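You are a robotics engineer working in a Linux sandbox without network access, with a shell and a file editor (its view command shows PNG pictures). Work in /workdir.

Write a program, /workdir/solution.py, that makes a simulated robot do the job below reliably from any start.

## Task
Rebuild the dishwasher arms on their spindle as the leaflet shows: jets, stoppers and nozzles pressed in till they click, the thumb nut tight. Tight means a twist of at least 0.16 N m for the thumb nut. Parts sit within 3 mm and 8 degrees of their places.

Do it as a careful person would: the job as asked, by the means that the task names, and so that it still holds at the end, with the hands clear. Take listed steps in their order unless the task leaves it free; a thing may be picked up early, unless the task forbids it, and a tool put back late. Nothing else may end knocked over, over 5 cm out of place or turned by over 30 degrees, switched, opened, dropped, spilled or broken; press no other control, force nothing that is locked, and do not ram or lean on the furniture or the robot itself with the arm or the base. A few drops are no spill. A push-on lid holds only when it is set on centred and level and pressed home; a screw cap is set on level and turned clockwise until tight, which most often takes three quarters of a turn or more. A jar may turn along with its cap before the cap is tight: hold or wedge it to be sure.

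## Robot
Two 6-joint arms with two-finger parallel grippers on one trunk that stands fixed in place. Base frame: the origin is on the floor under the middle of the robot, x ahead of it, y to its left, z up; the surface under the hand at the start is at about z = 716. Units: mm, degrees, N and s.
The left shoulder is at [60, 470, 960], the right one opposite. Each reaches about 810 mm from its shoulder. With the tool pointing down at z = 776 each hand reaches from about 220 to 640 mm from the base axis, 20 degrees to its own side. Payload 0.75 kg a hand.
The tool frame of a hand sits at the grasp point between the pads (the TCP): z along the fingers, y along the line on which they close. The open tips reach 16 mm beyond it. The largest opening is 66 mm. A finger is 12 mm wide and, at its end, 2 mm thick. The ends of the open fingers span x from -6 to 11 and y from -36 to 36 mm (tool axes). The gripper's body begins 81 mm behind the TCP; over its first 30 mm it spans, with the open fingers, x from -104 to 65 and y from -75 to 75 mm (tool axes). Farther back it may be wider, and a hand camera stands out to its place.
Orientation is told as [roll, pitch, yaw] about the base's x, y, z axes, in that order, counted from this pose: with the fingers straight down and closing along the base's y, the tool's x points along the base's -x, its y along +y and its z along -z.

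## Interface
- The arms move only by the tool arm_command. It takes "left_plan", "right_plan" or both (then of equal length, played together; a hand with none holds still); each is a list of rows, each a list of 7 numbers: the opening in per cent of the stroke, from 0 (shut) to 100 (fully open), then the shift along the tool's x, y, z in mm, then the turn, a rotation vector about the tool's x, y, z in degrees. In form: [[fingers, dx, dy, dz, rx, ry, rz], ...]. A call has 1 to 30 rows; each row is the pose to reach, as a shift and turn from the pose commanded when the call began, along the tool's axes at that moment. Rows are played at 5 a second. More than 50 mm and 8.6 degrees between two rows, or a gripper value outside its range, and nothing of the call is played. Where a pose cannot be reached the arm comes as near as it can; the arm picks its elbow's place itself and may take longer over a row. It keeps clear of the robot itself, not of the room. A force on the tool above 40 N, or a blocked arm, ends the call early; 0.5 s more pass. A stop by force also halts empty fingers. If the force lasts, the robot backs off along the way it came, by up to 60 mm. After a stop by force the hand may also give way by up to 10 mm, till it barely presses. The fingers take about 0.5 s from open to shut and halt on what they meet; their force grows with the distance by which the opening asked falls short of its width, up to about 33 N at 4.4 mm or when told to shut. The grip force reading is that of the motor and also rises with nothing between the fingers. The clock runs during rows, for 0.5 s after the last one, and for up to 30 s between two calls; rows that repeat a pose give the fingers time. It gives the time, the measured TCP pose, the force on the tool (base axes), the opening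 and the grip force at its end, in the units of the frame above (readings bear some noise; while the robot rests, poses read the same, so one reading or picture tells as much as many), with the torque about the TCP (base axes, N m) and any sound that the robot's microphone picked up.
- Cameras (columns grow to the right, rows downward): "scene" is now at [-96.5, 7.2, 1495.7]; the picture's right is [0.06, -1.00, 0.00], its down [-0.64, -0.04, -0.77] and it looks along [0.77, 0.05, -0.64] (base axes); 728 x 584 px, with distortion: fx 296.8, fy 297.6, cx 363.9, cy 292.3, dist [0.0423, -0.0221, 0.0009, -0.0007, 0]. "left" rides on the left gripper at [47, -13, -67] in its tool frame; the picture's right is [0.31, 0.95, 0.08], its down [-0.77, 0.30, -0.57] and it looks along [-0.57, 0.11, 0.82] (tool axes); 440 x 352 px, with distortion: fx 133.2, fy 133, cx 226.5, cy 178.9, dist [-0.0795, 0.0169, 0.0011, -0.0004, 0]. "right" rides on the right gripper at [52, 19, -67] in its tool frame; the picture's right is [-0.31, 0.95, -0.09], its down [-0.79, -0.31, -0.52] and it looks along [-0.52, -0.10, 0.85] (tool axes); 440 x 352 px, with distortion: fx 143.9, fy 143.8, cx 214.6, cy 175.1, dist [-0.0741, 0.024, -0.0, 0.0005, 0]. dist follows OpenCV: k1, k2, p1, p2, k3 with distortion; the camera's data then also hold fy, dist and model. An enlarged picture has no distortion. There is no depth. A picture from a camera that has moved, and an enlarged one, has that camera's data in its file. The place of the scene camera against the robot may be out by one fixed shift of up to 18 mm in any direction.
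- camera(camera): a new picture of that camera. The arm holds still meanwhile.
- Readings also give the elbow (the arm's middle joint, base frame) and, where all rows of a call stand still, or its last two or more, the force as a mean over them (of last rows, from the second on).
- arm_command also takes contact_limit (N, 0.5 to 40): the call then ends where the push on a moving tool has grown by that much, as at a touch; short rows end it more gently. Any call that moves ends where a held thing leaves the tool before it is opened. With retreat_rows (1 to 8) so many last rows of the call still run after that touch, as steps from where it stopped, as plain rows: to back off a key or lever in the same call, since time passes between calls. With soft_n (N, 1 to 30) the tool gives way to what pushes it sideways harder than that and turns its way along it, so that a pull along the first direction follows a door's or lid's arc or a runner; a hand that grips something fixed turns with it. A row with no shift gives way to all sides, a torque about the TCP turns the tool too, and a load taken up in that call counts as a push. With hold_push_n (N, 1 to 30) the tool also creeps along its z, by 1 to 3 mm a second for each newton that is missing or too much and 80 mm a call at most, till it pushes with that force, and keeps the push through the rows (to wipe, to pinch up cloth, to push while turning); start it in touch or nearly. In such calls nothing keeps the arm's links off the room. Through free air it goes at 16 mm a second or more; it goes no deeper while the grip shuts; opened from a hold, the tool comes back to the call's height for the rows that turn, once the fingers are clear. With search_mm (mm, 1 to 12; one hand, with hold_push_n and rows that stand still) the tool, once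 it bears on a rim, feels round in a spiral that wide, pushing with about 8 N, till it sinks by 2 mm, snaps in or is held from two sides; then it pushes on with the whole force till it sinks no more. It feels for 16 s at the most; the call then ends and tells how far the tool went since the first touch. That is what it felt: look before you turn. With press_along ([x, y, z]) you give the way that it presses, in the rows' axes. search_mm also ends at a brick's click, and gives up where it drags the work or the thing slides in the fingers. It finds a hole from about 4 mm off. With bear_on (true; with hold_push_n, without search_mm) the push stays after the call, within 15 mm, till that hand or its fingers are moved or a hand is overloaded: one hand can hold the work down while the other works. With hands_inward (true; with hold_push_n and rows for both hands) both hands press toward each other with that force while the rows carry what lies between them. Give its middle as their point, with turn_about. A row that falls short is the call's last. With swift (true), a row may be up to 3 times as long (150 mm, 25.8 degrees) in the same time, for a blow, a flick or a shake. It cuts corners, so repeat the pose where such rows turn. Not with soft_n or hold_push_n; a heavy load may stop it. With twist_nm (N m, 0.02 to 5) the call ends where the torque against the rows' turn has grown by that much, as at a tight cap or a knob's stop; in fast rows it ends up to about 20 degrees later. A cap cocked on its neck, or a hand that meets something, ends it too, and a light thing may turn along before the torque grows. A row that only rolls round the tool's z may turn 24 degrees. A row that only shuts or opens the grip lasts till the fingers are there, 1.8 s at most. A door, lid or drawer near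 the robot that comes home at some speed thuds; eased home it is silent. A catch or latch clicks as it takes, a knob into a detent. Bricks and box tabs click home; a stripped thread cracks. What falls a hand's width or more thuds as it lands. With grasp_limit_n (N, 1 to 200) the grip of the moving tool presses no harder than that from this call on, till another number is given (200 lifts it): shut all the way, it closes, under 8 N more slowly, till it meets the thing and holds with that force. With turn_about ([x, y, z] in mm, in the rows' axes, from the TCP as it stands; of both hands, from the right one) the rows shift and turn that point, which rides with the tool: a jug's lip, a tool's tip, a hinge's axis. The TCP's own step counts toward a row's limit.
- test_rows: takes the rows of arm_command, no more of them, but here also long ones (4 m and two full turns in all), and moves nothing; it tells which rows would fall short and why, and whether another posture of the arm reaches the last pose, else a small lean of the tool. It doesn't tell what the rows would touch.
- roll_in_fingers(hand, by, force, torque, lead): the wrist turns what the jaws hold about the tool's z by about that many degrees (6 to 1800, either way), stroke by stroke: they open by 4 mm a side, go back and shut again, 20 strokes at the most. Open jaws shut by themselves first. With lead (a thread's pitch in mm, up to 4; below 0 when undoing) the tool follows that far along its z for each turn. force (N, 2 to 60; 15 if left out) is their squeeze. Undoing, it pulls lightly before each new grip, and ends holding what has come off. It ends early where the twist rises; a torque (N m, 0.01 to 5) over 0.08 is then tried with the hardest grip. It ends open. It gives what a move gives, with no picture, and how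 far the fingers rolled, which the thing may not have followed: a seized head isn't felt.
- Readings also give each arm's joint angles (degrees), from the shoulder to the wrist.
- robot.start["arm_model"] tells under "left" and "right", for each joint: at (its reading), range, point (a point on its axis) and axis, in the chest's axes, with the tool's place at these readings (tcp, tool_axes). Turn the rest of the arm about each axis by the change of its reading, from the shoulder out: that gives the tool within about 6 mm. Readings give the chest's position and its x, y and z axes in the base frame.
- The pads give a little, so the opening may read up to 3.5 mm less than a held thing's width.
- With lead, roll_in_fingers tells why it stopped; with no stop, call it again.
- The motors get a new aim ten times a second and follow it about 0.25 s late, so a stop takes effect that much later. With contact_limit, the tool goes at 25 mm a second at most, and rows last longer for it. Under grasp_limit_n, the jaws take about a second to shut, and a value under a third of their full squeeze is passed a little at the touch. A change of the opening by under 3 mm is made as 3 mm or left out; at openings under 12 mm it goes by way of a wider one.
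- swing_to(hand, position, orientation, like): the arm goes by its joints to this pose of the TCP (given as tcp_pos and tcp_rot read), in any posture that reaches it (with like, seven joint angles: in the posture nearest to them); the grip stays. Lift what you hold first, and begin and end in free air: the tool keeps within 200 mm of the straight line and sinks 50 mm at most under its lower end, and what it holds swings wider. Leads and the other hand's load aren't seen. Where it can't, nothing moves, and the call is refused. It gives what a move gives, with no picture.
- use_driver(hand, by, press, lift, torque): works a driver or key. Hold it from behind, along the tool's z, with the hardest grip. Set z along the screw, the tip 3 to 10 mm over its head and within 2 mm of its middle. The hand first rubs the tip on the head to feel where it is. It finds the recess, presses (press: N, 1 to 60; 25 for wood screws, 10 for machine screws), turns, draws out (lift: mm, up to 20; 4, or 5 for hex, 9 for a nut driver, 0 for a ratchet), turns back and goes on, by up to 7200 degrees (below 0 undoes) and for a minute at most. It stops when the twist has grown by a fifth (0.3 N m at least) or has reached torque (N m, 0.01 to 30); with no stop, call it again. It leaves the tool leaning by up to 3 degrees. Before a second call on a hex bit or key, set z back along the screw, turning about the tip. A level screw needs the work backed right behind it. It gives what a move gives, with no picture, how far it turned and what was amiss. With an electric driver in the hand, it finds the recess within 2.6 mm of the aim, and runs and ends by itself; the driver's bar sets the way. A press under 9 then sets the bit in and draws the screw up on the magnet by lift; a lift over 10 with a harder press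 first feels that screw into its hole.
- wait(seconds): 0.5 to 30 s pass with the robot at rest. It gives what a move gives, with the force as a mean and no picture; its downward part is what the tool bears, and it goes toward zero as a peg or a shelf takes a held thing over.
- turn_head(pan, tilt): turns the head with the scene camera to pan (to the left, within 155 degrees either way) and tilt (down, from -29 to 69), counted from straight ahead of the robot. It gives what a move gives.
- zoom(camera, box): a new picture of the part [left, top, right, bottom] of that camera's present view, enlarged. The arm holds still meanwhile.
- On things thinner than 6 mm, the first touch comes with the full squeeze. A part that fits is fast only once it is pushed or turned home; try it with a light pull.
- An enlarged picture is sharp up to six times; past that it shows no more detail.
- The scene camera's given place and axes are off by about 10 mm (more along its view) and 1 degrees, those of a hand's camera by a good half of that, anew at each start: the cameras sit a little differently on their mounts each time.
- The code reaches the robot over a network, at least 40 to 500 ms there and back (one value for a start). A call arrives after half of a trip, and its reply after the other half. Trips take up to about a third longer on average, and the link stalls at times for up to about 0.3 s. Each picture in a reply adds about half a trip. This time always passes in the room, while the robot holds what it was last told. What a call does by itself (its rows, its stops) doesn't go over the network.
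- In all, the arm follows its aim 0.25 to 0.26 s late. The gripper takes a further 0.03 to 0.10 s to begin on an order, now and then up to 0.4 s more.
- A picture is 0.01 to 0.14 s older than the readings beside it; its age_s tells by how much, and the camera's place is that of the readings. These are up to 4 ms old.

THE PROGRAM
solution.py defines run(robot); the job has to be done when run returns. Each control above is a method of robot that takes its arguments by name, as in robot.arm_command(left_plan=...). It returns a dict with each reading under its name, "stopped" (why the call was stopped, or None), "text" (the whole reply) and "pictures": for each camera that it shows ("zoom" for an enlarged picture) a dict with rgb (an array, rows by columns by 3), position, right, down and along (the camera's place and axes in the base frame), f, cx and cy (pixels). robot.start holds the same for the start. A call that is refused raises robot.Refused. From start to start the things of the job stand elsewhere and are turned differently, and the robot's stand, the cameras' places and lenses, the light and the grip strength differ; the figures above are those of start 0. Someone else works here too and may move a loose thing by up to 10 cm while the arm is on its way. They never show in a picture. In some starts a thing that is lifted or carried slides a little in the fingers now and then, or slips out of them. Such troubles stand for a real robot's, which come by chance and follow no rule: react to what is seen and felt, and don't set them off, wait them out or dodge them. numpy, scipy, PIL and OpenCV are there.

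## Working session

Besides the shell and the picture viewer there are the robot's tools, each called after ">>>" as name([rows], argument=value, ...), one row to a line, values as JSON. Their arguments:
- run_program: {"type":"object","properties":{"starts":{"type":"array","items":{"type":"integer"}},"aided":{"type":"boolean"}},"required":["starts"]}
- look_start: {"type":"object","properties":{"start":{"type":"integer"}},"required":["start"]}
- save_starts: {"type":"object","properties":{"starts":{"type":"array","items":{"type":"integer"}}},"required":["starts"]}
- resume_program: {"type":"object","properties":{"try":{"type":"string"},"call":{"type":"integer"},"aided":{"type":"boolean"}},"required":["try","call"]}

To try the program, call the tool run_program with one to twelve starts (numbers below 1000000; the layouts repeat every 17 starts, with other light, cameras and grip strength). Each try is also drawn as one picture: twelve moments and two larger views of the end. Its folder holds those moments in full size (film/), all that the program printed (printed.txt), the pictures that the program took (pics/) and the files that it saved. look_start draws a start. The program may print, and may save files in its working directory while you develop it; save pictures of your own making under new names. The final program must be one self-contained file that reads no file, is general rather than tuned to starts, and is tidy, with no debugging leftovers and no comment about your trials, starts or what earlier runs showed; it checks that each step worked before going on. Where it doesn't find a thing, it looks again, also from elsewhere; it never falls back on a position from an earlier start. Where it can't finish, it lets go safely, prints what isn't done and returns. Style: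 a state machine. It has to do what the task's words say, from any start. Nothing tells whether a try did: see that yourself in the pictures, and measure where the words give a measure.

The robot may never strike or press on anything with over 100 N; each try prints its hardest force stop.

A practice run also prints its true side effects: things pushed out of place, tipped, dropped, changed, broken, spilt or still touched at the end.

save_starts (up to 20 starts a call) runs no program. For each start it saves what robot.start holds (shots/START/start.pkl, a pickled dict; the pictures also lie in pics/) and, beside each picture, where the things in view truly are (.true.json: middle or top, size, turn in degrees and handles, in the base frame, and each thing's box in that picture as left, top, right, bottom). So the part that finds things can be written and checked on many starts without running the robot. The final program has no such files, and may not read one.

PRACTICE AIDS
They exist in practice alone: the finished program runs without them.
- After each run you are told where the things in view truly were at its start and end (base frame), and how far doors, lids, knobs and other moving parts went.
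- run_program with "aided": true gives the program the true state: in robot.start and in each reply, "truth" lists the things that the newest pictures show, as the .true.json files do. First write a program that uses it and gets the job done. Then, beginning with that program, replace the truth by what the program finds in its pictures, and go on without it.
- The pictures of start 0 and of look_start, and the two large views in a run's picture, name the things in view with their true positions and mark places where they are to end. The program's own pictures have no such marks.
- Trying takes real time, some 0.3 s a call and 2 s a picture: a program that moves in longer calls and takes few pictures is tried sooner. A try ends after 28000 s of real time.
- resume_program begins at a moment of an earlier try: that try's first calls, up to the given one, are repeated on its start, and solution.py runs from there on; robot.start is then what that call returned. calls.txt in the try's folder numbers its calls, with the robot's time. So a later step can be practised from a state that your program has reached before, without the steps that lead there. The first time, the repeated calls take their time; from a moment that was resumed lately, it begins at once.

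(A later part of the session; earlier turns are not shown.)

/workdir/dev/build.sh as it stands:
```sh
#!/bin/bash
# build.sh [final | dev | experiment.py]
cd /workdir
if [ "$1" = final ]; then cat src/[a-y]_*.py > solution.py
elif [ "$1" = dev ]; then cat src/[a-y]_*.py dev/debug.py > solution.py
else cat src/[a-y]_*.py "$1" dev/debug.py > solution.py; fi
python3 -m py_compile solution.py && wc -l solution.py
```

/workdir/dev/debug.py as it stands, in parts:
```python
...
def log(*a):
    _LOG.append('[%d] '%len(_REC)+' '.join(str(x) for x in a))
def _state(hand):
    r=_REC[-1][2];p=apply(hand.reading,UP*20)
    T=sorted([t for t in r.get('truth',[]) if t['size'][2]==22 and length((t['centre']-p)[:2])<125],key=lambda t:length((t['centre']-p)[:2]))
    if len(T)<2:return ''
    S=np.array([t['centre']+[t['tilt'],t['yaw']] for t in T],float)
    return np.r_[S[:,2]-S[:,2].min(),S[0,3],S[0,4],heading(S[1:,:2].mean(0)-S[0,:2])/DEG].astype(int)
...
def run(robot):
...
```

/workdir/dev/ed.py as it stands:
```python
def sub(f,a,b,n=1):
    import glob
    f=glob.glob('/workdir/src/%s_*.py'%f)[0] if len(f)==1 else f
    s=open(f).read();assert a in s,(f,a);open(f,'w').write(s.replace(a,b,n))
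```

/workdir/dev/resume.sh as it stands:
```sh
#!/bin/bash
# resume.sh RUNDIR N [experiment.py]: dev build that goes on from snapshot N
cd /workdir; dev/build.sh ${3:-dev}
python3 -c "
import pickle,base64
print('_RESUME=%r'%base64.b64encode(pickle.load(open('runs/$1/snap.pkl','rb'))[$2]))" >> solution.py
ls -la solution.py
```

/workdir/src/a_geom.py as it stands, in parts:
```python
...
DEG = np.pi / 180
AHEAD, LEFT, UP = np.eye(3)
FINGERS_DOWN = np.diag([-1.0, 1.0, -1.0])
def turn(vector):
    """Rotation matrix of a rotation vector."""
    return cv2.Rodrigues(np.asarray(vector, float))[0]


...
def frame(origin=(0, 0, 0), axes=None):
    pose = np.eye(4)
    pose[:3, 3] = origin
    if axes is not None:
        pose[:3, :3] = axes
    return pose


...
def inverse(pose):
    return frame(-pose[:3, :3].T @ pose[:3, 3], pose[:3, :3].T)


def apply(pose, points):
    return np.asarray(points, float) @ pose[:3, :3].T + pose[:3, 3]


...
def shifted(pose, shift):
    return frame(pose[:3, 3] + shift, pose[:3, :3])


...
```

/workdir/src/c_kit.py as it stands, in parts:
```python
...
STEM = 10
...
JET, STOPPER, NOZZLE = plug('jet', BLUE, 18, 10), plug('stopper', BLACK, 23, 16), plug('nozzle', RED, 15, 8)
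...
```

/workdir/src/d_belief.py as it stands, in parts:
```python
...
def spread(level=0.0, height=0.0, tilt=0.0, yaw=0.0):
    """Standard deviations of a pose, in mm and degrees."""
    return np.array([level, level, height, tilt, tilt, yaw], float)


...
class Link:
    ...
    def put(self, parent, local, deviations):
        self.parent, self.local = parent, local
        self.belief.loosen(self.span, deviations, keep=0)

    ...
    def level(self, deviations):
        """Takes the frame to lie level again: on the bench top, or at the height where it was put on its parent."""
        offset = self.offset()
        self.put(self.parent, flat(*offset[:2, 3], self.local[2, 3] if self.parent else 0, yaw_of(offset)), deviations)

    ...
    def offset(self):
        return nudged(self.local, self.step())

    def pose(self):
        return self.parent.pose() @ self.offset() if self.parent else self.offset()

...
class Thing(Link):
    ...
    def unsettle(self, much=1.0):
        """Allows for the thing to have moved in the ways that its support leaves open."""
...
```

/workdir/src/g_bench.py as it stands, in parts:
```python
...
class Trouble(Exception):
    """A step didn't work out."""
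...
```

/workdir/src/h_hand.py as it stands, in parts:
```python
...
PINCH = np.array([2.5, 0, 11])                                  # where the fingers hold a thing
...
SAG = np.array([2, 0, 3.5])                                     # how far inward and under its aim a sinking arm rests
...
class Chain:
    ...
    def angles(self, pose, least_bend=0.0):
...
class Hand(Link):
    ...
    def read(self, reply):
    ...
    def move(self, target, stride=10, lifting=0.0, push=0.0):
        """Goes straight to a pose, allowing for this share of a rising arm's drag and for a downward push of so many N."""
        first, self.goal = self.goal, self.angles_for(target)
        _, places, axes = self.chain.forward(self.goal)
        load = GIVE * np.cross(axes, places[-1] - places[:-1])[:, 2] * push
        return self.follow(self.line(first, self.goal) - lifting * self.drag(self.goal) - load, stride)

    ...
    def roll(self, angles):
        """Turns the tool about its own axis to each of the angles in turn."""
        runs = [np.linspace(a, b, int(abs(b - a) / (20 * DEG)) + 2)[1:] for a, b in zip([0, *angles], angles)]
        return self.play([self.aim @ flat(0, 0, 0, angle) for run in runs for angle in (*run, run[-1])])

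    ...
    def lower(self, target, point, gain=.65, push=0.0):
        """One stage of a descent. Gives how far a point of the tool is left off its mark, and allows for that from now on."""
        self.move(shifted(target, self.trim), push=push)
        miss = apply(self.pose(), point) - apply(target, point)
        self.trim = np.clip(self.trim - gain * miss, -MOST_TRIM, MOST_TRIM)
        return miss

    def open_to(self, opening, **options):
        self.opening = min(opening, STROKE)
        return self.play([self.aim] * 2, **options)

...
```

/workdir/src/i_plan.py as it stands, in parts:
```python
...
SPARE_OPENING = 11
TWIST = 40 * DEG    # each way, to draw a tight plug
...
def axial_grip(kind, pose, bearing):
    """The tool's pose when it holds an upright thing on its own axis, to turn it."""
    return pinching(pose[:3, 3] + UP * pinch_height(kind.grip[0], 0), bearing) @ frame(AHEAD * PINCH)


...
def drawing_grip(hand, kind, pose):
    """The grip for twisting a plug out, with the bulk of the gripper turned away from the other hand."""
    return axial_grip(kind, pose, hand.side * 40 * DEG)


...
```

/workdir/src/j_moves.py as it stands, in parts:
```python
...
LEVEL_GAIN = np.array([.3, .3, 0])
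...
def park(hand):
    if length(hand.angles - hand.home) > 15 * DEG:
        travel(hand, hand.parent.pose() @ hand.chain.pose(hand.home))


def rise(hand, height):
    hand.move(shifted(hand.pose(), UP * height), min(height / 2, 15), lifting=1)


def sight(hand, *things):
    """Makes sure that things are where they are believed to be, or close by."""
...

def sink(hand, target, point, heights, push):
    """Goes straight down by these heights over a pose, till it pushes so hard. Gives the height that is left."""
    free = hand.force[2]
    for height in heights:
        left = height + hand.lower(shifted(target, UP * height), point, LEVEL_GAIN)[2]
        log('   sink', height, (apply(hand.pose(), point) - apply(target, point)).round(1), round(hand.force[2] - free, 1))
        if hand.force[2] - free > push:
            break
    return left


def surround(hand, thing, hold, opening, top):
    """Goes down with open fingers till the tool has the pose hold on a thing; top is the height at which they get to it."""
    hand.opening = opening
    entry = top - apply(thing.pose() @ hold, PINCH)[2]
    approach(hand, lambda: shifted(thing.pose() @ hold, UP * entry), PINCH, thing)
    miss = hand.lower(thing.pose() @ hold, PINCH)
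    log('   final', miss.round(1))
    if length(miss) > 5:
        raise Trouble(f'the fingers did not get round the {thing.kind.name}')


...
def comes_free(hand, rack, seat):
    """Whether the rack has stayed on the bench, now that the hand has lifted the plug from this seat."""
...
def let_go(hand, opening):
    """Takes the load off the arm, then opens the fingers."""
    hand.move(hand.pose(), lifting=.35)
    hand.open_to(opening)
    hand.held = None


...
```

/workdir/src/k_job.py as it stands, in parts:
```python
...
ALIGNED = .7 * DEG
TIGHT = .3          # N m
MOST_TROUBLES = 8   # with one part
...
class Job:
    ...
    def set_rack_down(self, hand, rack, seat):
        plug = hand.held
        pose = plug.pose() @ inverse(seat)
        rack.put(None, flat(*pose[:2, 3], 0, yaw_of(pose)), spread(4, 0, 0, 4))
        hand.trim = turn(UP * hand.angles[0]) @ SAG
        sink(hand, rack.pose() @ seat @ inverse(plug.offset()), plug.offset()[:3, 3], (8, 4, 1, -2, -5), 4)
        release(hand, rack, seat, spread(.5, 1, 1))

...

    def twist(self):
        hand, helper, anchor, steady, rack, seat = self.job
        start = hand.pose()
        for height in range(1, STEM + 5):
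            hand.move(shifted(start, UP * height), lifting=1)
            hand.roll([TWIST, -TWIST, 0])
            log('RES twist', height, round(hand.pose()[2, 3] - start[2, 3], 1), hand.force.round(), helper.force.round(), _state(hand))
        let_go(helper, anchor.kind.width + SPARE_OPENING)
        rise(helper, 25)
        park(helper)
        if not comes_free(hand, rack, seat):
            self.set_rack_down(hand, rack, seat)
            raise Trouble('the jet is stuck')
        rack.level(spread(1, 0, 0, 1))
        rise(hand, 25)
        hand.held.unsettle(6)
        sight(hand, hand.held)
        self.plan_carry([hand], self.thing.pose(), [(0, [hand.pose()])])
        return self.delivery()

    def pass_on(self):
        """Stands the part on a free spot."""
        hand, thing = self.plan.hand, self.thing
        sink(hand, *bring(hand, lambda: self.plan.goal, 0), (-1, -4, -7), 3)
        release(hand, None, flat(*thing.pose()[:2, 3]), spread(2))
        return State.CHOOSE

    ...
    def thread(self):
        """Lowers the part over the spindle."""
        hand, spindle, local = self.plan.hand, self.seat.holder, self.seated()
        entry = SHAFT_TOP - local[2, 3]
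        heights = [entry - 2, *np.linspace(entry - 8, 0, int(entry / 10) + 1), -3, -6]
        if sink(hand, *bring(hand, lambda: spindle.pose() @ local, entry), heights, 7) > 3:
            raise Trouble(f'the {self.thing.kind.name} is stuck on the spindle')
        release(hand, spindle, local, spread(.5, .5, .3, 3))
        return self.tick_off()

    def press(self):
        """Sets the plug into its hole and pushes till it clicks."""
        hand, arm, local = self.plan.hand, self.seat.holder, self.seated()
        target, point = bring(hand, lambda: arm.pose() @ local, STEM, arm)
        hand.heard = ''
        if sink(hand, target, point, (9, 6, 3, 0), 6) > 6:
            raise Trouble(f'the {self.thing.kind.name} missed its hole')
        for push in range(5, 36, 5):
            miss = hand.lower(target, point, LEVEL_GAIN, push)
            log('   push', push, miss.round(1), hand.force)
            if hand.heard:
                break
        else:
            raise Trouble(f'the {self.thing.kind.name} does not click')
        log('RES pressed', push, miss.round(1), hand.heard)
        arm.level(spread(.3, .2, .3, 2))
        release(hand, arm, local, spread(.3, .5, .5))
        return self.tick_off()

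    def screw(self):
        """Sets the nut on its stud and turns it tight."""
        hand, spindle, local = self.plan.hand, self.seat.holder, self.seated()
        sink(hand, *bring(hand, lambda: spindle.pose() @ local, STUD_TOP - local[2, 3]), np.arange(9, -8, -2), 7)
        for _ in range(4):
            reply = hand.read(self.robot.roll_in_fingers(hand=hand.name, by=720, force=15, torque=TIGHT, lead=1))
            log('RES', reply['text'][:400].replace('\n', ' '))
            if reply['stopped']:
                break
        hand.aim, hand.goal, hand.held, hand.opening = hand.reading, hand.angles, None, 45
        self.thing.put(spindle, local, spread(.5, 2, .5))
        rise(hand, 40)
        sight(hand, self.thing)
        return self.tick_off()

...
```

```bash
cd /workdir; ls runs | tail -12; cat dev/sm dev/lg dev/tr.py; dev/sm 033 | cut -c1-200; dev/lg 033_start16 60 110 | cut -c1-190
```

```text
024_start7
025_start15
025_start16
026_start16
027_start16
028_start16
029_start1
029_start16
030_start16
031_start16
032_start16
033_start16
#!/bin/bash
# sm RUNPREFIX [pattern]
for d in /workdir/runs/$1*; do basename $d; grep "${2:-RES\|TROUBLE\|Error\|heard\|PLAN\|RELAY}" $d/log.txt | sed 's/  */ /g;s/\. / /g;s/\[ /[/g;s/\.0 / /g;s/RES //;s/\(\.[0-9]\)[0-9]*/\1/g;s/(the readings are.*//;s/; the commanded.*//;s/, / /g;s/arm_ //' | cut -c1-${W:-200}; done
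#!/bin/bash
# lg RUN FROM TO [grep -v pattern]
awk -v a=$2 -v b=$3 '/^\[/{n=substr($1,2)+0} n>=a&&n<=b&&/^\[/' /workdir/runs/$1/log.txt | grep -v "${4:-NOTHING}" | sed 's/  */ /g;s/\[ /[/g;s/ \]/]/g;s/, / /g;s/fing:[0-9]* //g;s/arm_ //' | cut -c1-${W:-170}
import pickle,sys
run,a,b=sys.argv[1],int(sys.argv[2]),int(sys.argv[3]);cond=sys.argv[4] if len(sys.argv)>4 else "h==22 and y<-100"
st,rec=pickle.load(open('/workdir/runs/%s/rec.pkl'%run,'rb'));last=None
for i in range(a-1,min(b,len(rec))):
    n,k,r=rec[i]
    if isinstance(r,str):continue
    s=[(t['name'].split()[-1][:1],*map(int,t['centre']),t['tilt'])+((int(t['yaw']),) if t['size'][2]!=22 else ()) for t in r.get('truth',[]) if eval(cond,dict(h=t['size'][2],x=t['centre'][0],y=t['centre'][1],z=t['centre'][2],name=t['name']))]
    if s!=last:print(i+1,n[:3],r.get('heard',''),str(s).replace("'",'').replace(',','')[1:-1])
    last=s
033_start16
[5] z 0.2 [0 0 106 147] miss [-1.9 -0.5 -2.5] next one 3
[8] rose 1.9 [1 0 0 0 0 0 2 103 146] [9 8 -9.] 16.1
[13] z 0.8 [1 0 105 145] miss [0.2 -0.9 -2 ] next swift 0
[16] rose 2 [1 0 0 0 0 0 1 101 145] [12 11 -6.] 16.3
[21] z 1 [1 0 104 145] miss [-0.4 -1.2 -2.5] next swift 6
[24] rose 3.4 [2 1 0 1 0 0 1 101 144] [2 -1 -11.] 16.3
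[29] z 1.6 [1 0 104 144] miss [0.7 -1.8 -2.4] next one 6
[32] rose 2.2 [2 0 0 0 0 0 1 100 144] [8 9 -11.] 16.3
[37] z 2.2 [2 0 103 144] miss [0.4 -1.4 -1.9] next one 10
[40] rose 3.8 [4 1 1 1 0 0 1 100 145] [8 9 -13.] 16.3
[45] z 3.2 [3 0 104 145] miss [0.6 -1.1 -0.3] next swift 5
[48] rose 2 [4 0 0 0 0 0 1 101 145] [4 2 -11.] 16.3
[53] z 3.4 [4 0 104 145] miss [1.6 -0.9 -0.5] next swift 5
[56] rose 2.4 [4 0 0 0 0 0 1 101 145] [3 2 -10.] 16.3
[61] z 3.8 [4 0 104 145] miss [-0.1 -1.1 -2.6] next swift 5
[64] rose 2 [5 0 0 0 0 0 1 101 144] [7 4 -11.] 16.3
[69] z 4.2 [4 0 103 144] miss [-0.3 -1.6 -2 ] next swift 5
[72] rose 2.5 [5 0 0 0 0 0 1 101 143] [-0 -3 -11.] 16.3
[77] z 4.7 [5 0 102 143] miss [-0.3 -1.7 -3.3] next swift 5
[80] rose 2.5 [6 0 0 0 0 0 1 125 143] [3 -1 -10.] 16.3
[85] z 5.3 [5 0 131 143] miss [0.2 -0.8 -4 ] next swift 5
[88] rose 2.2 [6 0 0 0 0 0 1 155 142] [5 2 -11.] 16.3
[93] z 6.2 [6 0 161 143] miss [-0.6 -2.6 -5.3] next swift 5
[96] rose 1.4 [8 1 0 0 0 0 1 160 140] [7 7 -10.] 16.1
[101] z 7.2 [7 0 160 140] miss [0.6 -3.4 -6.3] next swift 5
[104] rose 1.8 [9 1 0 1 0 0 0 160 139] [3 1 -9.] 16.1
[105] end [10 1 1 1 0 0 1 159 139]
[60] r 1 [39 5 -2 8] -> [386.6 -85.1 761.0] F [4 4 4] w 26.2 
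[61] r 1 [39 2 1 -1] -> [384.9 -83.8 760.6] F [-5 -7 3] w 26.2 
[61] RES z 3.8 [4 0 104 145] miss [-0.1 -1.1 -2.6] next swift 5
[62] r 2 [0 0 0 0] -> [384.6 -83.8 760.7] F [-10 -12 2] w 16.1 
[63] r 2 [0 -2 11 -26] -> [384.7 -83.9 760.9] F [10 11 -11] w 16.1 
[64] r 8 [0 0 0 0] -> [386.9 -85.9 762.7] F [7 4 -11] w 16.3 
[64] RES rose 2.0 [5 0 0 0 0 0 1 101 144] [7. 4. -11.] 16.3
[65] r 3 [0 -3 -12 21] -> [386.9 -85.8 762.5] F [1 2 0] w 16.3 
[66] r 2 [39 0 0 0] -> [386.9 -85.8 762.5] F [3 5 1] w 26.2 
[67] see spin:71 rack:100 jet:88 jet:100 jet:79 nozz:92 cam [-0.2 0. 0.3 0. -0.1 0.]
[68] r 1 [39 4 -2 6] -> [385.1 -85.1 761.8] F [4 3 3] w 26.2 
[69] r 1 [39 1 0 -1] -> [383.5 -84.9 761.3] F [3 1 2] w 26.2 
[69] RES z 4.2 [4 0 103 144] miss [-0.3 -1.6 -2.] next swift 5
[70] r 2 [0 0 0 0] -> [383.2 -84.4 761.1] F [8 8 6] w 16.1 
[71] r 2 [0 -2 11 -27] -> [383.2 -84.6 761.7] F [7 8 -12] w 16.1 
[72] r 8 [0 0 0 0] -> [385.5 -86.1 763.6] F [0 -3 -11] w 16.3 
[72] RES rose 2.5 [5 0 0 0 0 0 1 101 143] [-0. -3. -11.] 16.3
[73] r 3 [0 -3 -12 20] -> [385.5 -86.1 763.5] F [-4 -4 -1] w 16.3 
[74] r 2 [39 0 0 0] -> [385.4 -86.1 763.5] F [-3 -3 1] w 26.2 
[75] see spin:73 rack:100 jet:88 jet:100 jet:91 nozz:65 cam [-0.5 -0. -0.1 0. -0.1 0.]
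[76] r 1 [39 4 -2 6] -> [383.5 -86.4 761.0] F [5 5 2] w 26.2 
[77] r 1 [39 1 1 -2] -> [382.5 -85.6 760.7] F [-1 -3 2] w 26.2 
[77] RES z 4.7 [5 0 102 143] miss [-0.3 -1.7 -3.3] next swift 5
[78] r 2 [0 0 0 0] -> [382.0 -85.6 760.7] F [0 -1 1] w 16.1 
[79] r 2 [0 -2 10 -24] -> [382.0 -85.7 761.2] F [7 8 -13] w 16.1 
[80] r 8 [0 0 0 0] -> [385.2 -87.9 763.2] F [3 -1 -10] w 16.3 
[80] RES rose 2.5 [6 0 0 0 0 0 1 125 143] [3. -1. -10.] 16.3
[81] r 3 [0 -4 -12 20] -> [385.2 -87.8 763.0] F [-4 -4 2] w 16.1 
[82] r 2 [39 0 0 0] -> [385.2 -87.8 763.0] F [-3 -2 1] w 26.2 
[83] see spin:68 rack:100 jet:90 jet:100 jet:83 nozz:91 cam [-0.1 0.3 0.1 0. 0. 0.1]
[84] r 1 [39 5 -2 5] -> [383.5 -87.3 760.6] F [6 4 3] w 26.2 
[85] r 1 [39 2 0 -2] -> [381.4 -85.6 760.5] F [3 2 1] w 26.2 
[85] RES z 5.3 [5 0 131 143] miss [0.2 -0.8 -4.] next swift 5
[86] r 2 [0 0 0 0] -> [381.2 -85.3 760.6] F [1 0 1] w 16.1 
[87] r 2 [0 -3 12 -23] -> [381.3 -85.4 761.1] F [3 5 -12] w 16.1 
[88] r 8 [0 0 0 0] -> [384.7 -87.4 762.8] F [5 2 -11] w 16.3 
[88] RES rose 2.2 [6 0 0 0 0 0 1 155 142] [5. 2. -11.] 16.3
[89] r 3 [0 -4 -11 21] -> [384.7 -87.3 762.7] F [1 2 2] w 16.1 
[90] r 2 [39 0 0 0] -> [384.7 -87.3 762.6] F [2 1 2] w 26.2 
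[91] see spin:74 rack:100 jet:91 jet:100 jet:86 nozz:95 cam [-0.4 0.4 -0.2 0. -0.1 -0.]
[92] r 1 [39 4 -2 3] -> [382.1 -86.6 761.1] F [7 5 1] w 26.2 
[93] r 1 [39 1 1 -3] -> [380.8 -87.4 760.2] F [7 6 -2] w 26.2 
[93] RES z 6.2 [6 0 161 143] miss [-0.6 -2.6 -5.3] next swift 5
[94] r 2 [0 0 0 0] -> [380.1 -86.8 760.2] F [0 -1 0] w 16.3 
[95] r 1 [0 -1 10 -21] -> [380.4 -87.1 761.1] F [3 1 -10] w 16.3 
[96] r 8 [0 0 0 0] -> [381.1 -88.0 761.6] F [7 7 -10] w 16.1 
[96] RES rose 1.4 [8 1 0 0 0 0 1 160 140] [7. 7. -10.] 16.1
[97] r 3 [0 -1 -12 21] -> [381.1 -87.9 761.1] F [9 10 2] w 16.1 
[98] r 2 [39 0 0 0] -> [380.2 -89.2 760.2] F [7 7 -1] w 26.2 
[99] see spin:74 rack:100 jet:87 jet:100 jet:88 nozz:92 cam [-0.3 -0.2 0.3 0.1 -0.1 -0.]
[100] r 1 [39 3 -2 1] -> [379.7 -89.1 759.9] F [12 11 2] w 26.2 
[101] r 1 [39 2 1 -4] -> [379.4 -89.3 760.0] F [3 1 -2] w 26.7 
[101] RES z 7.2 [7 0 160 140] miss [0.6 -3.4 -6.3] next swift 5
[102] r 2 [0 0 0 0] -> [378.5 -88.7 760.3] F [0 -1 0] w 16.3 
[103] r 1 [0 -3 9 -19] -> [378.5 -88.9 760.6] F [2 3 -10] w 16.3 
[104] r 8 [0 0 0 0] -> [379.7 -90.5 762.1] F [3 1 -9] w 16.1 
[104] RES rose 1.8 [9 1 0 1 0 0 0 160 139] [3. 1. -9.] 16.1
[105] r 2 [0 -2 -4 -5] -> [379.4 -90.7 762.8] F [6 9 -17] w 16.1 
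[105] RES end [10 1 1 1 0 0 1 159 139]
```

```bash
cd /workdir; cat dev/ed.py; cat > /tmp/e.py <<'EOF'
import sys;sys.path.insert(0,'dev')
from ed import sub
import re
s=open('src/j_moves.py').read()
a=s.index('def sink(');b=s.index('def surround(')
s=s[:a]+'''def sink(hand, target, point, push):
    """Goes straight down toward a pose till the hand comes to rest and pushes so hard. Gives the height that is left."""
    free = max(hand.force[2], 0)
    top = height = left = (apply(hand.pose(), point) - apply(target, point))[2]
    while left > -3 and left - height < 30:
        stride = np.clip(min(top - left, left) / 2, 3, 10)
        height -= stride
        before, left = left, height + hand.lower(shifted(target, UP * height), point, LEVEL_GAIN)[2]
        log('   sink', round(height), (apply(hand.pose(), point) - apply(target, point)).round(1), round(hand.force[2] - free, 1))
        if before - left > .7 * stride:
            free = hand.force[2]
        elif hand.force[2] - free > push and left - height > push:
            break
    return left


'''+s[b:]
open('src/j_moves.py','w').write(s)
sub('k',"plug.offset()[:3, 3], (8, 4, 1, -2, -5), 4)","plug.offset()[:3, 3], 4)")
sub('k',"self.plan.goal, 0), (-1, -4, -7), 3)","self.plan.goal, 0), 2)")
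sub('k',"""        heights = [entry - 2, *np.linspace(entry - 8, 0, int(entry / 10) + 1), -3, -6]
""","")
sub('k',"entry), heights, 7) > 3","entry), 7) > 3")
sub('k',"target, point, (9, 6, 3, 0), 6) > 6","target, point, 6) > 6")
sub('k',"np.arange(9, -8, -2), 7)","7)")
s=open('src/k_job.py').read()
a=s.index('    def twist(');b=s.index("        let_go(helper, anchor")
s=s[:a]+'''    def twist(self):
        """Pulls and twists the plug, with a fresh grip each time for as long as it sits deep enough to be let go."""
        hand, helper, anchor, steady, rack, seat = self.job
        plug, out = self.thing, 0
        for _ in range(MOST_TWISTS):
            start = hand.pose()
            hand.move(start, 25, lifting=1, push=-PULL)
            hand.roll([TWIST, -TWIST, 0])
            log('RES twist', round(out, 1), round(hand.pose()[2, 3] - start[2, 3], 1), hand.force.round(), helper.force.round(), _state(hand)[[0,-3,-1]], hand.width)
            if hand.pose()[2, 3] - start[2, 3] > STEM + 5 - out:
                break
            hand.move(hand.pose(), 25, lifting=.35)
            plug.put(rack, shifted(seat, UP * out), spread(.3, 2, 2))
            rack.unsettle()
            sight(hand, plug)
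            out = plug.offset()[2, 3] - seat[2, 3]
            log('RES     in hand', (inverse(hand.pose()) @ plug.pose())[:3, 3])
            if out < STEM - 2:
                hand.open_to(plug.kind.width + 8)
                hand.trim = turn(UP * hand.angles[0]) @ SAG
                for _ in range(2):
                    hand.lower(drawing_grip(hand, plug.kind, rack.pose() @ seat) @ frame(-AHEAD), PINCH, LEVEL_GAIN * 2)
                hand.open_to(0)
        plug.put(hand, frame(UP * (PINCH[2] + 16), FINGERS_DOWN), spread(3, 4, 6))
'''+s[b:]
s=s.replace("TIGHT = .3 ","PULL, MOST_TWISTS = 10, 30\nTIGHT = .3 ")
open('src/k_job.py','w').write(s)
sub('k',"""        let_go(helper, anchor.kind.width + SPARE_OPENING)
        rise(helper, 25)
        park(helper)
        if not comes_free(hand, rack, seat):
            self.set_rack_down(hand, rack, seat)
            raise Trouble('the jet is stuck')
        rack.level(spread(1, 0, 0, 1))
        rise(hand, 25)
        hand.held.unsettle(6)
        sight(hand, hand.held)
""","""        rise(hand, 15)
        sight(hand, plug)
        log('RES drawn', plug.offset()[:3, 3], plug.offset()[:3, 2])
        let_go(helper, anchor.kind.width + SPARE_OPENING)
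        rise(helper, 25)
        park(helper)
""")
EOF
python3 /tmp/e.py; dev/resume.sh 029_start16 241
```

```text
def sub(f,a,b,n=1):
    import glob
    f=glob.glob('/workdir/src/%s_*.py'%f)[0] if len(f)==1 else f
    s=open(f).read();assert a in s,(f,a);open(f,'w').write(s.replace(a,b,n))
1815 solution.py
-rw-r--r-- 1 agent agent 574497 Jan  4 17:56 solution.py
```

>>> resume_program(try="029_start16", call=241, aided=true)

```text
start 16: the program ran to its end; ended at 269 s after 2 calls; force stops 0; side effects: arm nozzle rack is still touched; arm plug2 is still touched; picture: runs/034_start16/film.png
truly, at the start (base frame, mm): thrust washer middle [630.0, 163.0, 729.0], turned -107.0 degrees; wash arm middle [556.0, -108.0, 739.0], turned -87.0 degrees; spacer bush middle [522.0, 267.0, 734.0], turned -75.0 degrees; rinse arm middle [607.0, -57.0, 736.0], turned -89.0 degrees; wash jet middle [360.0, 196.0, 743.0], turned 104.0 degrees; wash jet middle [390.0, -333.0, 743.0], turned 129.0 degrees; wash jet middle [364.0, -390.0, 743.0], turned 3.0 degrees; wash jet middle [343.0, 156.0, 743.0], turned -109.0 degrees; wash jet middle [443.0, 162.0, 743.0], turned 9.0 degrees; wash jet middle [406.0, -374.0, 743.0], turned 95.0 degrees; clean-out stopper middle [432.0, -317.0, 743.0], turned -134.0 degrees; clean-out stopper middle [448.0, -358.0, 743.0], turned -44.0 degrees; rinse nozzle middle [348.0, -349.0, 743.0], turned 106.0 degrees; rinse nozzle middle [402.0, 179.0, 743.0], turned -152.0 degrees; rinse nozzle middle [385.0, 138.0, 743.0], turned -132.0 degrees; rinse nozzle middle [426.0, 121.0, 743.0], turned -32.0 degrees
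truly, at the end (base frame, mm): wash arm middle [475.0, -102.0, 780.0], turned -84.0 degrees; spacer bush middle [522.0, 267.0, 734.0], turned -75.0 degrees; rinse arm middle [607.0, -57.0, 736.0], turned -89.0 degrees; wash jet middle [331.0, -67.0, 743.0], turned -130.0 degrees; wash jet middle [393.0, -78.0, 744.0], turned 110.0 degrees; wash jet middle [343.0, 156.0, 743.0], turned -109.0 degrees; wash jet middle [443.0, 162.0, 743.0], turned 9.0 degrees; wash jet middle [367.0, -42.0, 743.0], turned -160.0 degrees; clean-out stopper middle [305.0, -31.0, 743.0], turned -70.0 degrees; clean-out stopper middle [341.0, -5.0, 743.0], turned 31.0 degrees; rinse nozzle middle [369.0, -98.0, 750.0], turned 117.0 degrees; rinse nozzle middle [426.0, 121.0, 743.0], turned -32.0 degrees; nozzle block middle [349.0, -55.0, 734.0], turned 35.0 degrees; jet block middle [393.0, 159.0, 734.0], turned -113.0 degrees; leaflet middle [774.0, -91.0, 859.0], turned -86.0 degrees; gauge cap middle [546.0, 352.0, 734.0], turned -95.0 degrees
```

```bash
cd /workdir; dev/lg 034_start16 0 20; cat runs/034_start16/calls.txt | tail -4 | cut -c1-300; dev/lg 029_start16 224 246
```

```text
[0] STATE twist []
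[1] r 2 [0 -1 16 -35] -> [385.1 -80.2 765.7] F [-8 -10 -13] w 16.6 
[2] r 14 [0 0 0 0] -> [386.9 -73.2 776.7] F [2 3 1] w 0.0 stopped in row 14 (right hand): the held thing left the tool; the commanded pose is now the measured one 
[2] TROUBLE the right arm stopped in row 14 (right hand): the held thing left the tool; the commanded pose is now the measured one
[2] STATE recover 268.9
240 262.0 s arm_command
241 263.9 s arm_command
242 264.9 s arm_command
243 268.9 s arm_command
[224] see spin:62 rack:100 jet:87 jet:100 jet:99 nozz:95 cam [-0.2 0.2 0.1 0. -0. 0.1]
[224] held [-1.05 0.04 28.6] [0. 0. -1.]
[224] STATE steady None
[225] l 3 [52 3 0 -55] -> [320.9 470.9 1081.2] F [1 1 -8] w 34.0 
[226] swin l {'position': [358.01 -14.22 897.67] 'orientation': [0.03 -57.77 -73.49]} -> [360.2 -13.3 895.5] F [1 -2 5] w 34.0 
[227] l 4 [52 65 -4 35] -> [354.9 -8.9 821.3] F [1 -3 6] w 34.0 
[228] l 2 [52 12 -5 5] -> [350.6 -7.6 809.1] F [3 -2 5] w 34.0 
[229] see spin:59 wash:78 rack:86 thru:0 jet:98 jet:98 stop:95 stop:100 nozz:95 cam [1.2 -0.1 -0.9 -0.1 -0.8 -0.]
[229] stage 42 [5.1 0.7 -0.4]
[230] l 2 [52 14 -9 5] -> [339.8 -6.2 795.4] F [3 -3 6] w 34.0 
[231] see spin:60 wash:48 rack:100 jet:91 jet:97 stop:97 stop:96 nozz:89 cam [-0.1 0. 0. 0.1 -0.1 0.1]
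[231] stage 28 [-0.5 0.8 -0.1]
[232] l 2 [52 10 -3 5] -> [335.4 -6.2 784.0] F [0 -3 6] w 34.0 
[233] see spin:65 rins:50 rack:100 jet:76 jet:97 stop:100 stop:85 nozz:93 cam [0.1 -0.3 0.3 -0.1 -0. 0.1]
[233] stage 17 [-1.6 -0.7 -0.5]
[234] l 1 [52 8 -1 3] -> [333.9 -5.3 776.9] F [3 -2 6] w 34.0 
[235] see spin:68 rins:62 rack:100 jet:62 jet:98 stop:86 stop:79 nozz:72 cam [-0. -0.2 -0.1 0. 0. -0.]
[235] stage 9 [-0.5 -0.4 0.4]
[236] l 1 [52 6 -1 2] -> [333.5 -3.8 769.4] F [2 -1 6] w 34.0 
[237] see spin:66 rins:58 rack:100 jet:87 stop:71 stop:79 nozz:75 cam [-0.3 0.2 0.2 0. -0.1 0.]
[237] stage 3 [0.5 0.4 -1.4]
[238] l 1 [52 5 0 3] -> [332.7 -2.9 763.3] F [-2 3 7] w 34.0 
[238] final [-0. 1.1 -0.8]
[239] l 2 [0 0 0 0] {'grasp_limit_n': 6.0} -> [332.2 -3.3 763.3] F [-4 7 7] w 21.6 
[240] l 2 [0 0 0 0] {'grasp_limit_n': 200.0} -> [332.6 -3.6 763.5] F [-2 4 6] w 20.9 
[241] l 4 [0 37 0 4] -> [332.4 -3.8 763.1] F [1 1 21] w 21.2 
[241] STATE twist 263.4
[242] r 3 [0 -1 10 -25] -> [383.5 -80.9 763.5] F [-6 -7 -11] w 16.6 
[243] r 14 [0 0 0 0] -> [383.9 -80.9 764.4] F [8 10 -8] w 16.1 
[243] RES twist 1 2.0 [8. 10. -8.] [1. 1. 21.] [1 0 0 0 0 0 1 102 146]
[244] r 1 [0 0 0 -1] -> [383.9 -80.9 764.4] F [9 10 -10] w 16.1 
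[245] r 14 [0 0 0 0] -> [384.3 -80.9 765.3] F [12 12 -7] w 16.1 
[245] RES twist 2 2.9 [12. 12. -7.] [1. 1. 21.] [1 0 0 0 0 0 1 72 146]
[246] r 1 [0 0 0 -1] -> [384.3 -80.9 765.3] F [9 9 -7] w 16.1 
```

```bash
cd /workdir; cat > /tmp/e.py <<'EOF'
import sys;sys.path.insert(0,'dev')
from ed import sub
sub('i',"return axial_grip(kind, pose, hand.side * 40 * DEG)","return shifted(axial_grip(kind, pose, hand.side * 40 * DEG), -2.5 * UP) @ frame(-AHEAD)")
sub('k',"rack.pose() @ seat) @ frame(-AHEAD), PINCH, LEVEL_GAIN * 2)","rack.pose() @ seat), PINCH)")
sub('k',"PULL, MOST_TWISTS = 10, 30","PULL, MOST_TWISTS = 7, 30")
sub('h',"for run in runs for angle in (*run, run[-1])])","for run in runs for angle in run])")
sub('h',"(20 * DEG)) + 2)[1:]","(23.5 * DEG)) + 2)[1:]")
sub('i',"TWIST = 40 * DEG","TWIST = 45 * DEG")
EOF
python3 /tmp/e.py
cat > dev/x13.py <<'EOF'

def _experiment(job):
    hand,helper,anchor,steady,rack,seat=job.job;plug=hand.held
    let_go(hand,26);hand.held=plug;hand.trim=turn(UP*hand.angles[0])@SAG
    for i in range(2):hand.lower(drawing_grip(hand,JET,rack.pose()@seat),PINCH)
    hand.open_to(0)
    job.run()
EOF
dev/resume.sh 029_start16 241 dev/x13.py
```

```text
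1822 solution.py
-rw-r--r-- 1 agent agent 574763 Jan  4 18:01 solution.py
```

>>> resume_program(try="029_start16", call=241, aided=true)

```text
start 16: the program ran to its end; ended at 466 s after 181 calls; force stops 0; side effects: arm jet2 is still touched; picture: runs/035_start16/film.png
truly, at the start (base frame, mm): thrust washer middle [630.0, 163.0, 729.0], turned -107.0 degrees; wash arm middle [556.0, -108.0, 739.0], turned -87.0 degrees; spacer bush middle [522.0, 267.0, 734.0], turned -75.0 degrees; rinse arm middle [607.0, -57.0, 736.0], turned -89.0 degrees; wash jet middle [360.0, 196.0, 743.0], turned 104.0 degrees; wash jet middle [390.0, -333.0, 743.0], turned 129.0 degrees; wash jet middle [364.0, -390.0, 743.0], turned 3.0 degrees; wash jet middle [343.0, 156.0, 743.0], turned -109.0 degrees; wash jet middle [443.0, 162.0, 743.0], turned 9.0 degrees; wash jet middle [406.0, -374.0, 743.0], turned 95.0 degrees; clean-out stopper middle [432.0, -317.0, 743.0], turned -134.0 degrees; clean-out stopper middle [448.0, -358.0, 743.0], turned -44.0 degrees; rinse nozzle middle [348.0, -349.0, 743.0], turned 106.0 degrees; rinse nozzle middle [402.0, 179.0, 743.0], turned -152.0 degrees; rinse nozzle middle [385.0, 138.0, 743.0], turned -132.0 degrees; rinse nozzle middle [426.0, 121.0, 743.0], turned -32.0 degrees
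truly, at the end (base frame, mm): wash arm middle [475.0, -102.0, 780.0], turned -84.0 degrees; spacer bush middle [522.0, 267.0, 734.0], turned -75.0 degrees; rinse arm middle [607.0, -57.0, 736.0], turned -89.0 degrees; wash jet middle [360.0, 196.0, 743.0], turned 104.0 degrees; wash jet middle [334.0, -65.0, 743.0], turned -126.0 degrees; wash jet middle [291.0, 44.0, 737.0], turned -15.0 degrees; wash jet middle [343.0, 156.0, 743.0], turned -109.0 degrees; wash jet middle [443.0, 162.0, 743.0], turned 9.0 degrees; wash jet middle [368.0, -37.0, 743.0], turned -156.0 degrees; clean-out stopper middle [305.0, -30.0, 743.0], turned -70.0 degrees; clean-out stopper middle [368.0, 37.0, 738.0], turned 101.0 degrees; rinse nozzle middle [362.0, -100.0, 743.0], turned -156.0 degrees; rinse nozzle middle [402.0, 179.0, 743.0], turned -152.0 degrees; rinse nozzle middle [385.0, 139.0, 743.0], turned -132.0 degrees; rinse nozzle middle [426.0, 121.0, 743.0], turned -32.0 degrees; thumb nut middle [591.0, -366.0, 735.0], turned -51.0 degrees
```

```bash
cd /workdir; dev/sm 035
```

```text
035_start16
[7] twist 0 3.1 [-1 0 -11.] [1 1 21.] [1 1 147] 16.3
[9] in hand [-1.7 0.0 28.1]
[15] twist 0.9 2.7 [7 7 -11.] [1 1 21.] [1 1 146] 16.3
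[17] in hand [-1.9 0.2 27.5]
[23] twist 1.2 3.8 [-0 -2 -10.] [1 1 21.] [3 1 148] 16.1
[25] in hand [-2.1 -0.0 27.7 ]
[31] twist 2 2.7 [-3 -2 -12.] [1 1 21.] [2 1 148] 16.1
[33] in hand [-1.2 0.0 26.7]
[39] twist 2.1 2.9 [8 9 -11.] [1 1 21.] [2 1 149] 16.1
[41] in hand [-1.4 0.0 26.8]
[47] twist 2.3 2.8 [-0 -1 -14.] [1 1 21.] [2 1 149] 16.1
[49] in hand [-1.5 0.0 26.7]
[55] twist 2.5 2.8 [-2 -4 -12.] [1 1 21.] [3 1 149] 16.1
[57] in hand [0.8 0.0 26.4 ]
[63] twist 2.7 3.1 [11 9 -12.] [1 1 21.] [3 1 148] 16.1
[65] in hand [5.0 0.0 26.6]
[71] twist 2.8 2.9 [10 8 -9.] [1 1 21.] [3 1 149] 16.1
[73] in hand [6.1 0.0 26.8]
[79] twist 2.8 3.2 [4 3 -11.] [1 1 21.] [3 1 148] 16.3
[81] in hand [4.1 0.1 26.6]
[87] twist 3 2.7 [16 14 -12.] [1 1 21.] [4 1 148] 16.1
[89] in hand [5.1 0.0 25.9]
[95] twist 3.4 2.6 [12 11 -12.] [1 1 21.] [4 1 150] 16.3
[97] in hand [7.5 -0.0 25.8]
[103] twist 3.5 2.5 [2 0 -12.] [1 1 21.] [5 1 150] 16.3
[105] in hand [5.3 0.1 24.6]
[111] twist 4.3 2.8 [1 -2 -10.] [1 1 21.] [6 1 150] 16.1
[113] in hand [7.3 -0.0 23.8]
[119] twist 5 3 [7 3 -10.] [1 1 21.] [7 1 151] 16.1
[121] in hand [6.4 -0.0 22.6 ]
[127] twist 6.3 3 [10 8 -11.] [1 1 21.] [8 1 152] 16.3
[129] in hand [5.5 -0.2 21.0]
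[135] twist 7.7 9.3 [8 6 -7.] [1 1 21.] [16 1 158] 16.3
[137] drawn [4.9 1.0 19.9] [0.0 -0.1 -0.9]
[143] PLAN jet (135 0 10) inf None
[143] RELAY 6.9 0.8 right 1 [290 60.]
```

```bash
cd /workdir; dev/lg 035_start16 50 66; dev/lg 035_start16 134 181 'see'; python3 dev/tr.py 035_start16 134 181 "h==22 and -120<y<100 and (name[-1]=='r' or x<300 or z>745)"
```

```text
[50] r 2 [39 0 0 0] -> [388.3 -78.0 762.6] F [5 6 -1] w 26.0 
[51] r 2 [39 -3 -3 9] -> [388.3 -79.3 759.9] F [-3 -3 6] w 26.0 
[52] r 1 [39 -1 1 0] -> [388.4 -79.2 759.9] F [-14 -13 8] w 25.8 
[53] r 2 [0 0 0 0] -> [388.6 -79.0 759.8] F [-10 -9 7] w 16.6 
[54] r 2 [0 4 13 -33] -> [388.8 -79.1 760.1] F [6 6 -14] w 16.6 
[55] r 8 [0 0 0 0] -> [390.1 -79.8 762.6] F [-2 -4 -12] w 16.1 
[55] RES twist 2.5 2.8 [-2. -4. -12.] [1. 1. 21.] [3 1 149] 16.1
[56] r 2 [0 -1 -13 23] -> [390.1 -79.7 762.4] F [1 -1 0] w 16.1 
[57] see spin:73 rack:100 jet:88 jet:100 jet:94 nozz:95 cam [-0.1 0.1 0.1 0. -0.1 0.]
[57] RES in hand [0.83 0.07 26.4]
[58] r 2 [39 0 0 0] -> [390.1 -79.7 762.4] F [6 5 2] w 26.0 
[59] r 1 [39 0 -3 9] -> [390.0 -80.1 759.9] F [1 0 6] w 26.0 
[60] r 1 [39 0 0 0] -> [390.0 -80.1 759.9] F [-6 -6 7] w 26.0 
[61] r 2 [0 0 0 0] -> [390.1 -80.1 759.9] F [-4 -4 6] w 16.6 
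[62] r 2 [0 0 14 -33] -> [390.3 -80.1 760.1] F [11 12 -15] w 16.6 
[63] r 8 [0 0 0 0] -> [393.3 -82.4 763.0] F [11 9 -12] w 16.1 
[63] RES twist 2.7 3.1 [11. 9. -12.] [1. 1. 21.] [3 1 148] 16.1
[64] r 2 [0 -4 -13 23] -> [393.4 -82.4 762.7] F [12 13 2] w 16.1 
[65] see spin:71 rack:100 jet:90 jet:100 jet:98 nozz:88 cam [-0.4 0.2 -0. -0. -0. -0.]
[65] RES in hand [5.07 0.05 26.64]
[66] r 2 [39 0 0 0] -> [392.1 -83.9 761.2] F [6 8 0] w 26.0 
[134] r 2 [0 -5 15 -33] -> [398.8 -78.3 761.1] F [-7 -9 -13] w 16.3 
[135] r 8 [0 0 0 0] -> [402.2 -74.6 769.2] F [8 6 -7] w 16.3 
[135] RES twist 7.7 9.3 [8. 6. -7.] [1. 1. 21.] [16 1 158] 16.3
[136] r 3 [0 0 1 -17] -> [402.1 -74.9 785.1] F [0 -1 -8] w 16.3 
[137] RES drawn [4.98 1.08 19.99] [0.07 -0.1 -0.99]
[138] l 5 [0 -43 3 -9] -> [334.6 -2.5 763.4] F [-5 9 8] w 21.2 
[139] l 2 [52 0 0 0] -> [334.5 -2.5 763.4] F [-6 9 5] w 34.0 
[140] l 4 [52 -38 4 -21] -> [337.5 -5.3 790.9] F [8 -11 -11] w 34.0 
[141] l 4 [52 -43 1 -28] -> [340.0 -6.8 840.5] F [4 -4 -10] w 34.0 
[142] swin l {'position': [318.62 470.75 1090.08] 'orientation': [0.11 -3.12 1.96]} -> [319.9 471.2 1079.8] F [3 -1 -8] w 34.0 
[143] l 4 [52 0 0 55] -> [321.3 471.3 1036.5] F [0 -2 7] w 34.0 
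[143] PLAN jet (135 0 10) inf None
[143] RELAY 6.9 0.8 right 1 [290. 60.]
[143] STATE pass_on 420.1
[144] r 20 [0 119 15 -19] -> [321.9 10.5 829.5] F [-10 -19 0] w 16.3 
[145] r 9 [0 -28 22 -103] -> [303.1 43.7 929.3] F [-10 -26 -5] w 16.3 
[146] r 7 [0 -7 9 135] -> [306.3 53.9 796.7] F [3 6 3] w 16.3 
[147] r 2 [0 -4 7 11] -> [302.2 56.6 787.0] F [3 4 5] w 16.3 
[148] stage 42 [3.8 0.3 -2.2]
[149] r 2 [0 -1 7 11] -> [292.2 55.7 773.7] F [-9 -19 4] w 16.3 
[150] stage 28 [-3. 0.5 -1.6]
[151] r 2 [0 0 1 11] -> [290.8 54.0 761.5] F [-9 -19 5] w 16.3 
[152] stage 17 [-2.1 -1.6 -2.7]
[153] r 1 [0 -1 0 7] -> [289.7 54.9 754.5] F [-12 -26 4] w 16.3 
[154] stage 9 [-1.1 -0.5 -1.8]
[155] r 1 [0 -1 0 5] -> [288.7 55.1 749.1] F [-13 -27 5] w 16.3 
[156] stage 3 [-0.9 -0.3 -0.9]
[156] held [4.7 -0.46 19.29] [0.11 0.05 -0.99]
[157] r 1 [0 2 1 4] -> [288.0 54.5 747.7] F [-12 -24 5] w 16.3 
[157] sink -1 [-1.4 -1.5 1.] 0.3
[158] r 1 [0 0 0 3] -> [288.1 54.7 747.6] F [8 19 11] w 16.3 
[158] sink -4 [-1.3 -1.4 0.9] 5.8
[159] r 2 [0 -3 1 -11] -> [288.5 55.3 747.6] F [7 17 3] w 16.3 
[160] r 2 [44 0 0 0] -> [288.3 54.6 745.8] F [6 12 2] w 29.2 
[161] r 4 [44 -3 0 -54] -> [290.7 58.5 782.8] F [15 30 -5] w 29.2 
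[162] STATE choose None
[162] STATE draw None
[163] r 14 [44 28 22 -154] -> [283.2 39.0 938.9] F [-1 2 -7] w 29.2 
[164] r 20 [44 67 -41 125] -> [322.8 -27.5 818.8] F [11 20 -4] w 29.2 
[165] r 9 [44 -15 -44 18] -> [349.6 -60.9 823.0] F [1 2 5] w 29.2 
[166] r 2 [44 4 -3 13] -> [347.2 -61.5 808.8] F [2 3 6] w 29.2 
[167] stage 42 [-0.5 1.7 -0.7]
[168] r 2 [44 2 -6 14] -> [341.1 -65.1 795.7] F [2 2 5] w 29.2 
[169] stage 28 [-1.4 -0.5 0.3]
[170] r 2 [44 2 -2 11] -> [338.2 -66.2 784.6] F [3 2 5] w 29.2 
[171] stage 17 [-0.4 -1. 0.1]
[172] r 1 [44 1 -2 8] -> [336.7 -68.2 775.4] F [2 2 5] w 29.2 
[173] stage 9 [0.2 -2.1 -0.9]
[174] r 1 [44 1 -1 6] -> [335.6 -67.9 769.9] F [1 0 5] w 29.2 
[175] stage 3 [0.3 -0.9 -0.6]
[176] r 1 [44 1 0 10] -> [335.1 -67.3 760.5] F [-1 -2 8] w 29.0 
[176] final [0.3 -0.6 0.3]
[177] r 2 [0 0 0 0] {'grasp_limit_n': 6.0} -> [335.5 -65.4 760.1] F [6 5 10] w 19.1 
[178] r 2 [0 0 0 0] {'grasp_limit_n': 200.0} -> [334.7 -64.7 760.4] F [-4 -6 7] w 16.6 
[179] held [1.62 0. 26.58] [0.01 -0.01 -1.]
[179] STATE steady None
[180] l 3 [52 1 1 -56] -> [319.2 472.1 1081.2] F [2 0 -9] w 34.0 
[181] REFUSED swing_to it found no way there; nothing moved
[181] STATE recover False
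134 arm  (j 396 -76 752 1) (s 306 -30 743 1) (s 342 -4 743 0)
135 arm  (j 398 -71 759 1) (s 307 -31 743 0) (s 342 -4 743 0)
136 arm  (j 398 -72 775 1) (s 307 -31 743 0) (s 342 -4 743 0)
138 arm  (j 398 -72 775 1) (s 307 -32 743 0) (s 342 -5 744 1)
139 arm  (j 398 -72 775 1) (s 307 -32 743 0) (s 342 -5 743 0)
144 arm  (j 322 3 819 5) (s 307 -32 743 0) (s 342 -5 743 0)
145 arm  (j 307 36 919 6) (s 307 -32 743 0) (s 342 -5 743 0)
146 arm  (j 310 45 787 7) (s 307 -32 743 0) (s 342 -5 743 0)
147 arm  (j 306 47 777 7) (s 307 -32 743 0) (s 342 -5 743 0)
149 arm  (j 295 46 763 4) (s 307 -32 743 0) (s 342 -5 743 0)
151 arm  (j 294 44 751 5) (s 307 -32 743 0) (s 342 -5 743 0)
153 arm  (j 293 45 744 5) (s 307 -32 743 0) (s 342 -5 743 0)
155 arm  (j 292 45 739 6) (s 307 -32 743 0) (s 342 -5 743 0)
157 arm  (j 291 44 738 7) (s 307 -32 743 0) (s 342 -5 743 0)
158 arm  (j 291 45 738 7) (s 307 -32 743 0) (s 342 -5 743 0)
160 arm  (j 291 44 737 0) (s 307 -32 743 0) (s 342 -5 743 0)
176 arm  (j 291 44 737 0) (s 307 -31 743 0) (s 342 -5 743 0)
177 arm  (j 291 44 737 0) (s 307 -30 743 0) (s 342 -4 743 0)
178 arm  (j 291 44 737 0) (s 305 -30 743 0) (s 361 78 738 90)
179 zoo  (j 291 44 737 0) (s 305 -30 743 0) (s 362 73 738 90)
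180 arm  (j 291 44 737 0) (s 305 -30 743 0) (s 368 37 738 90)
```

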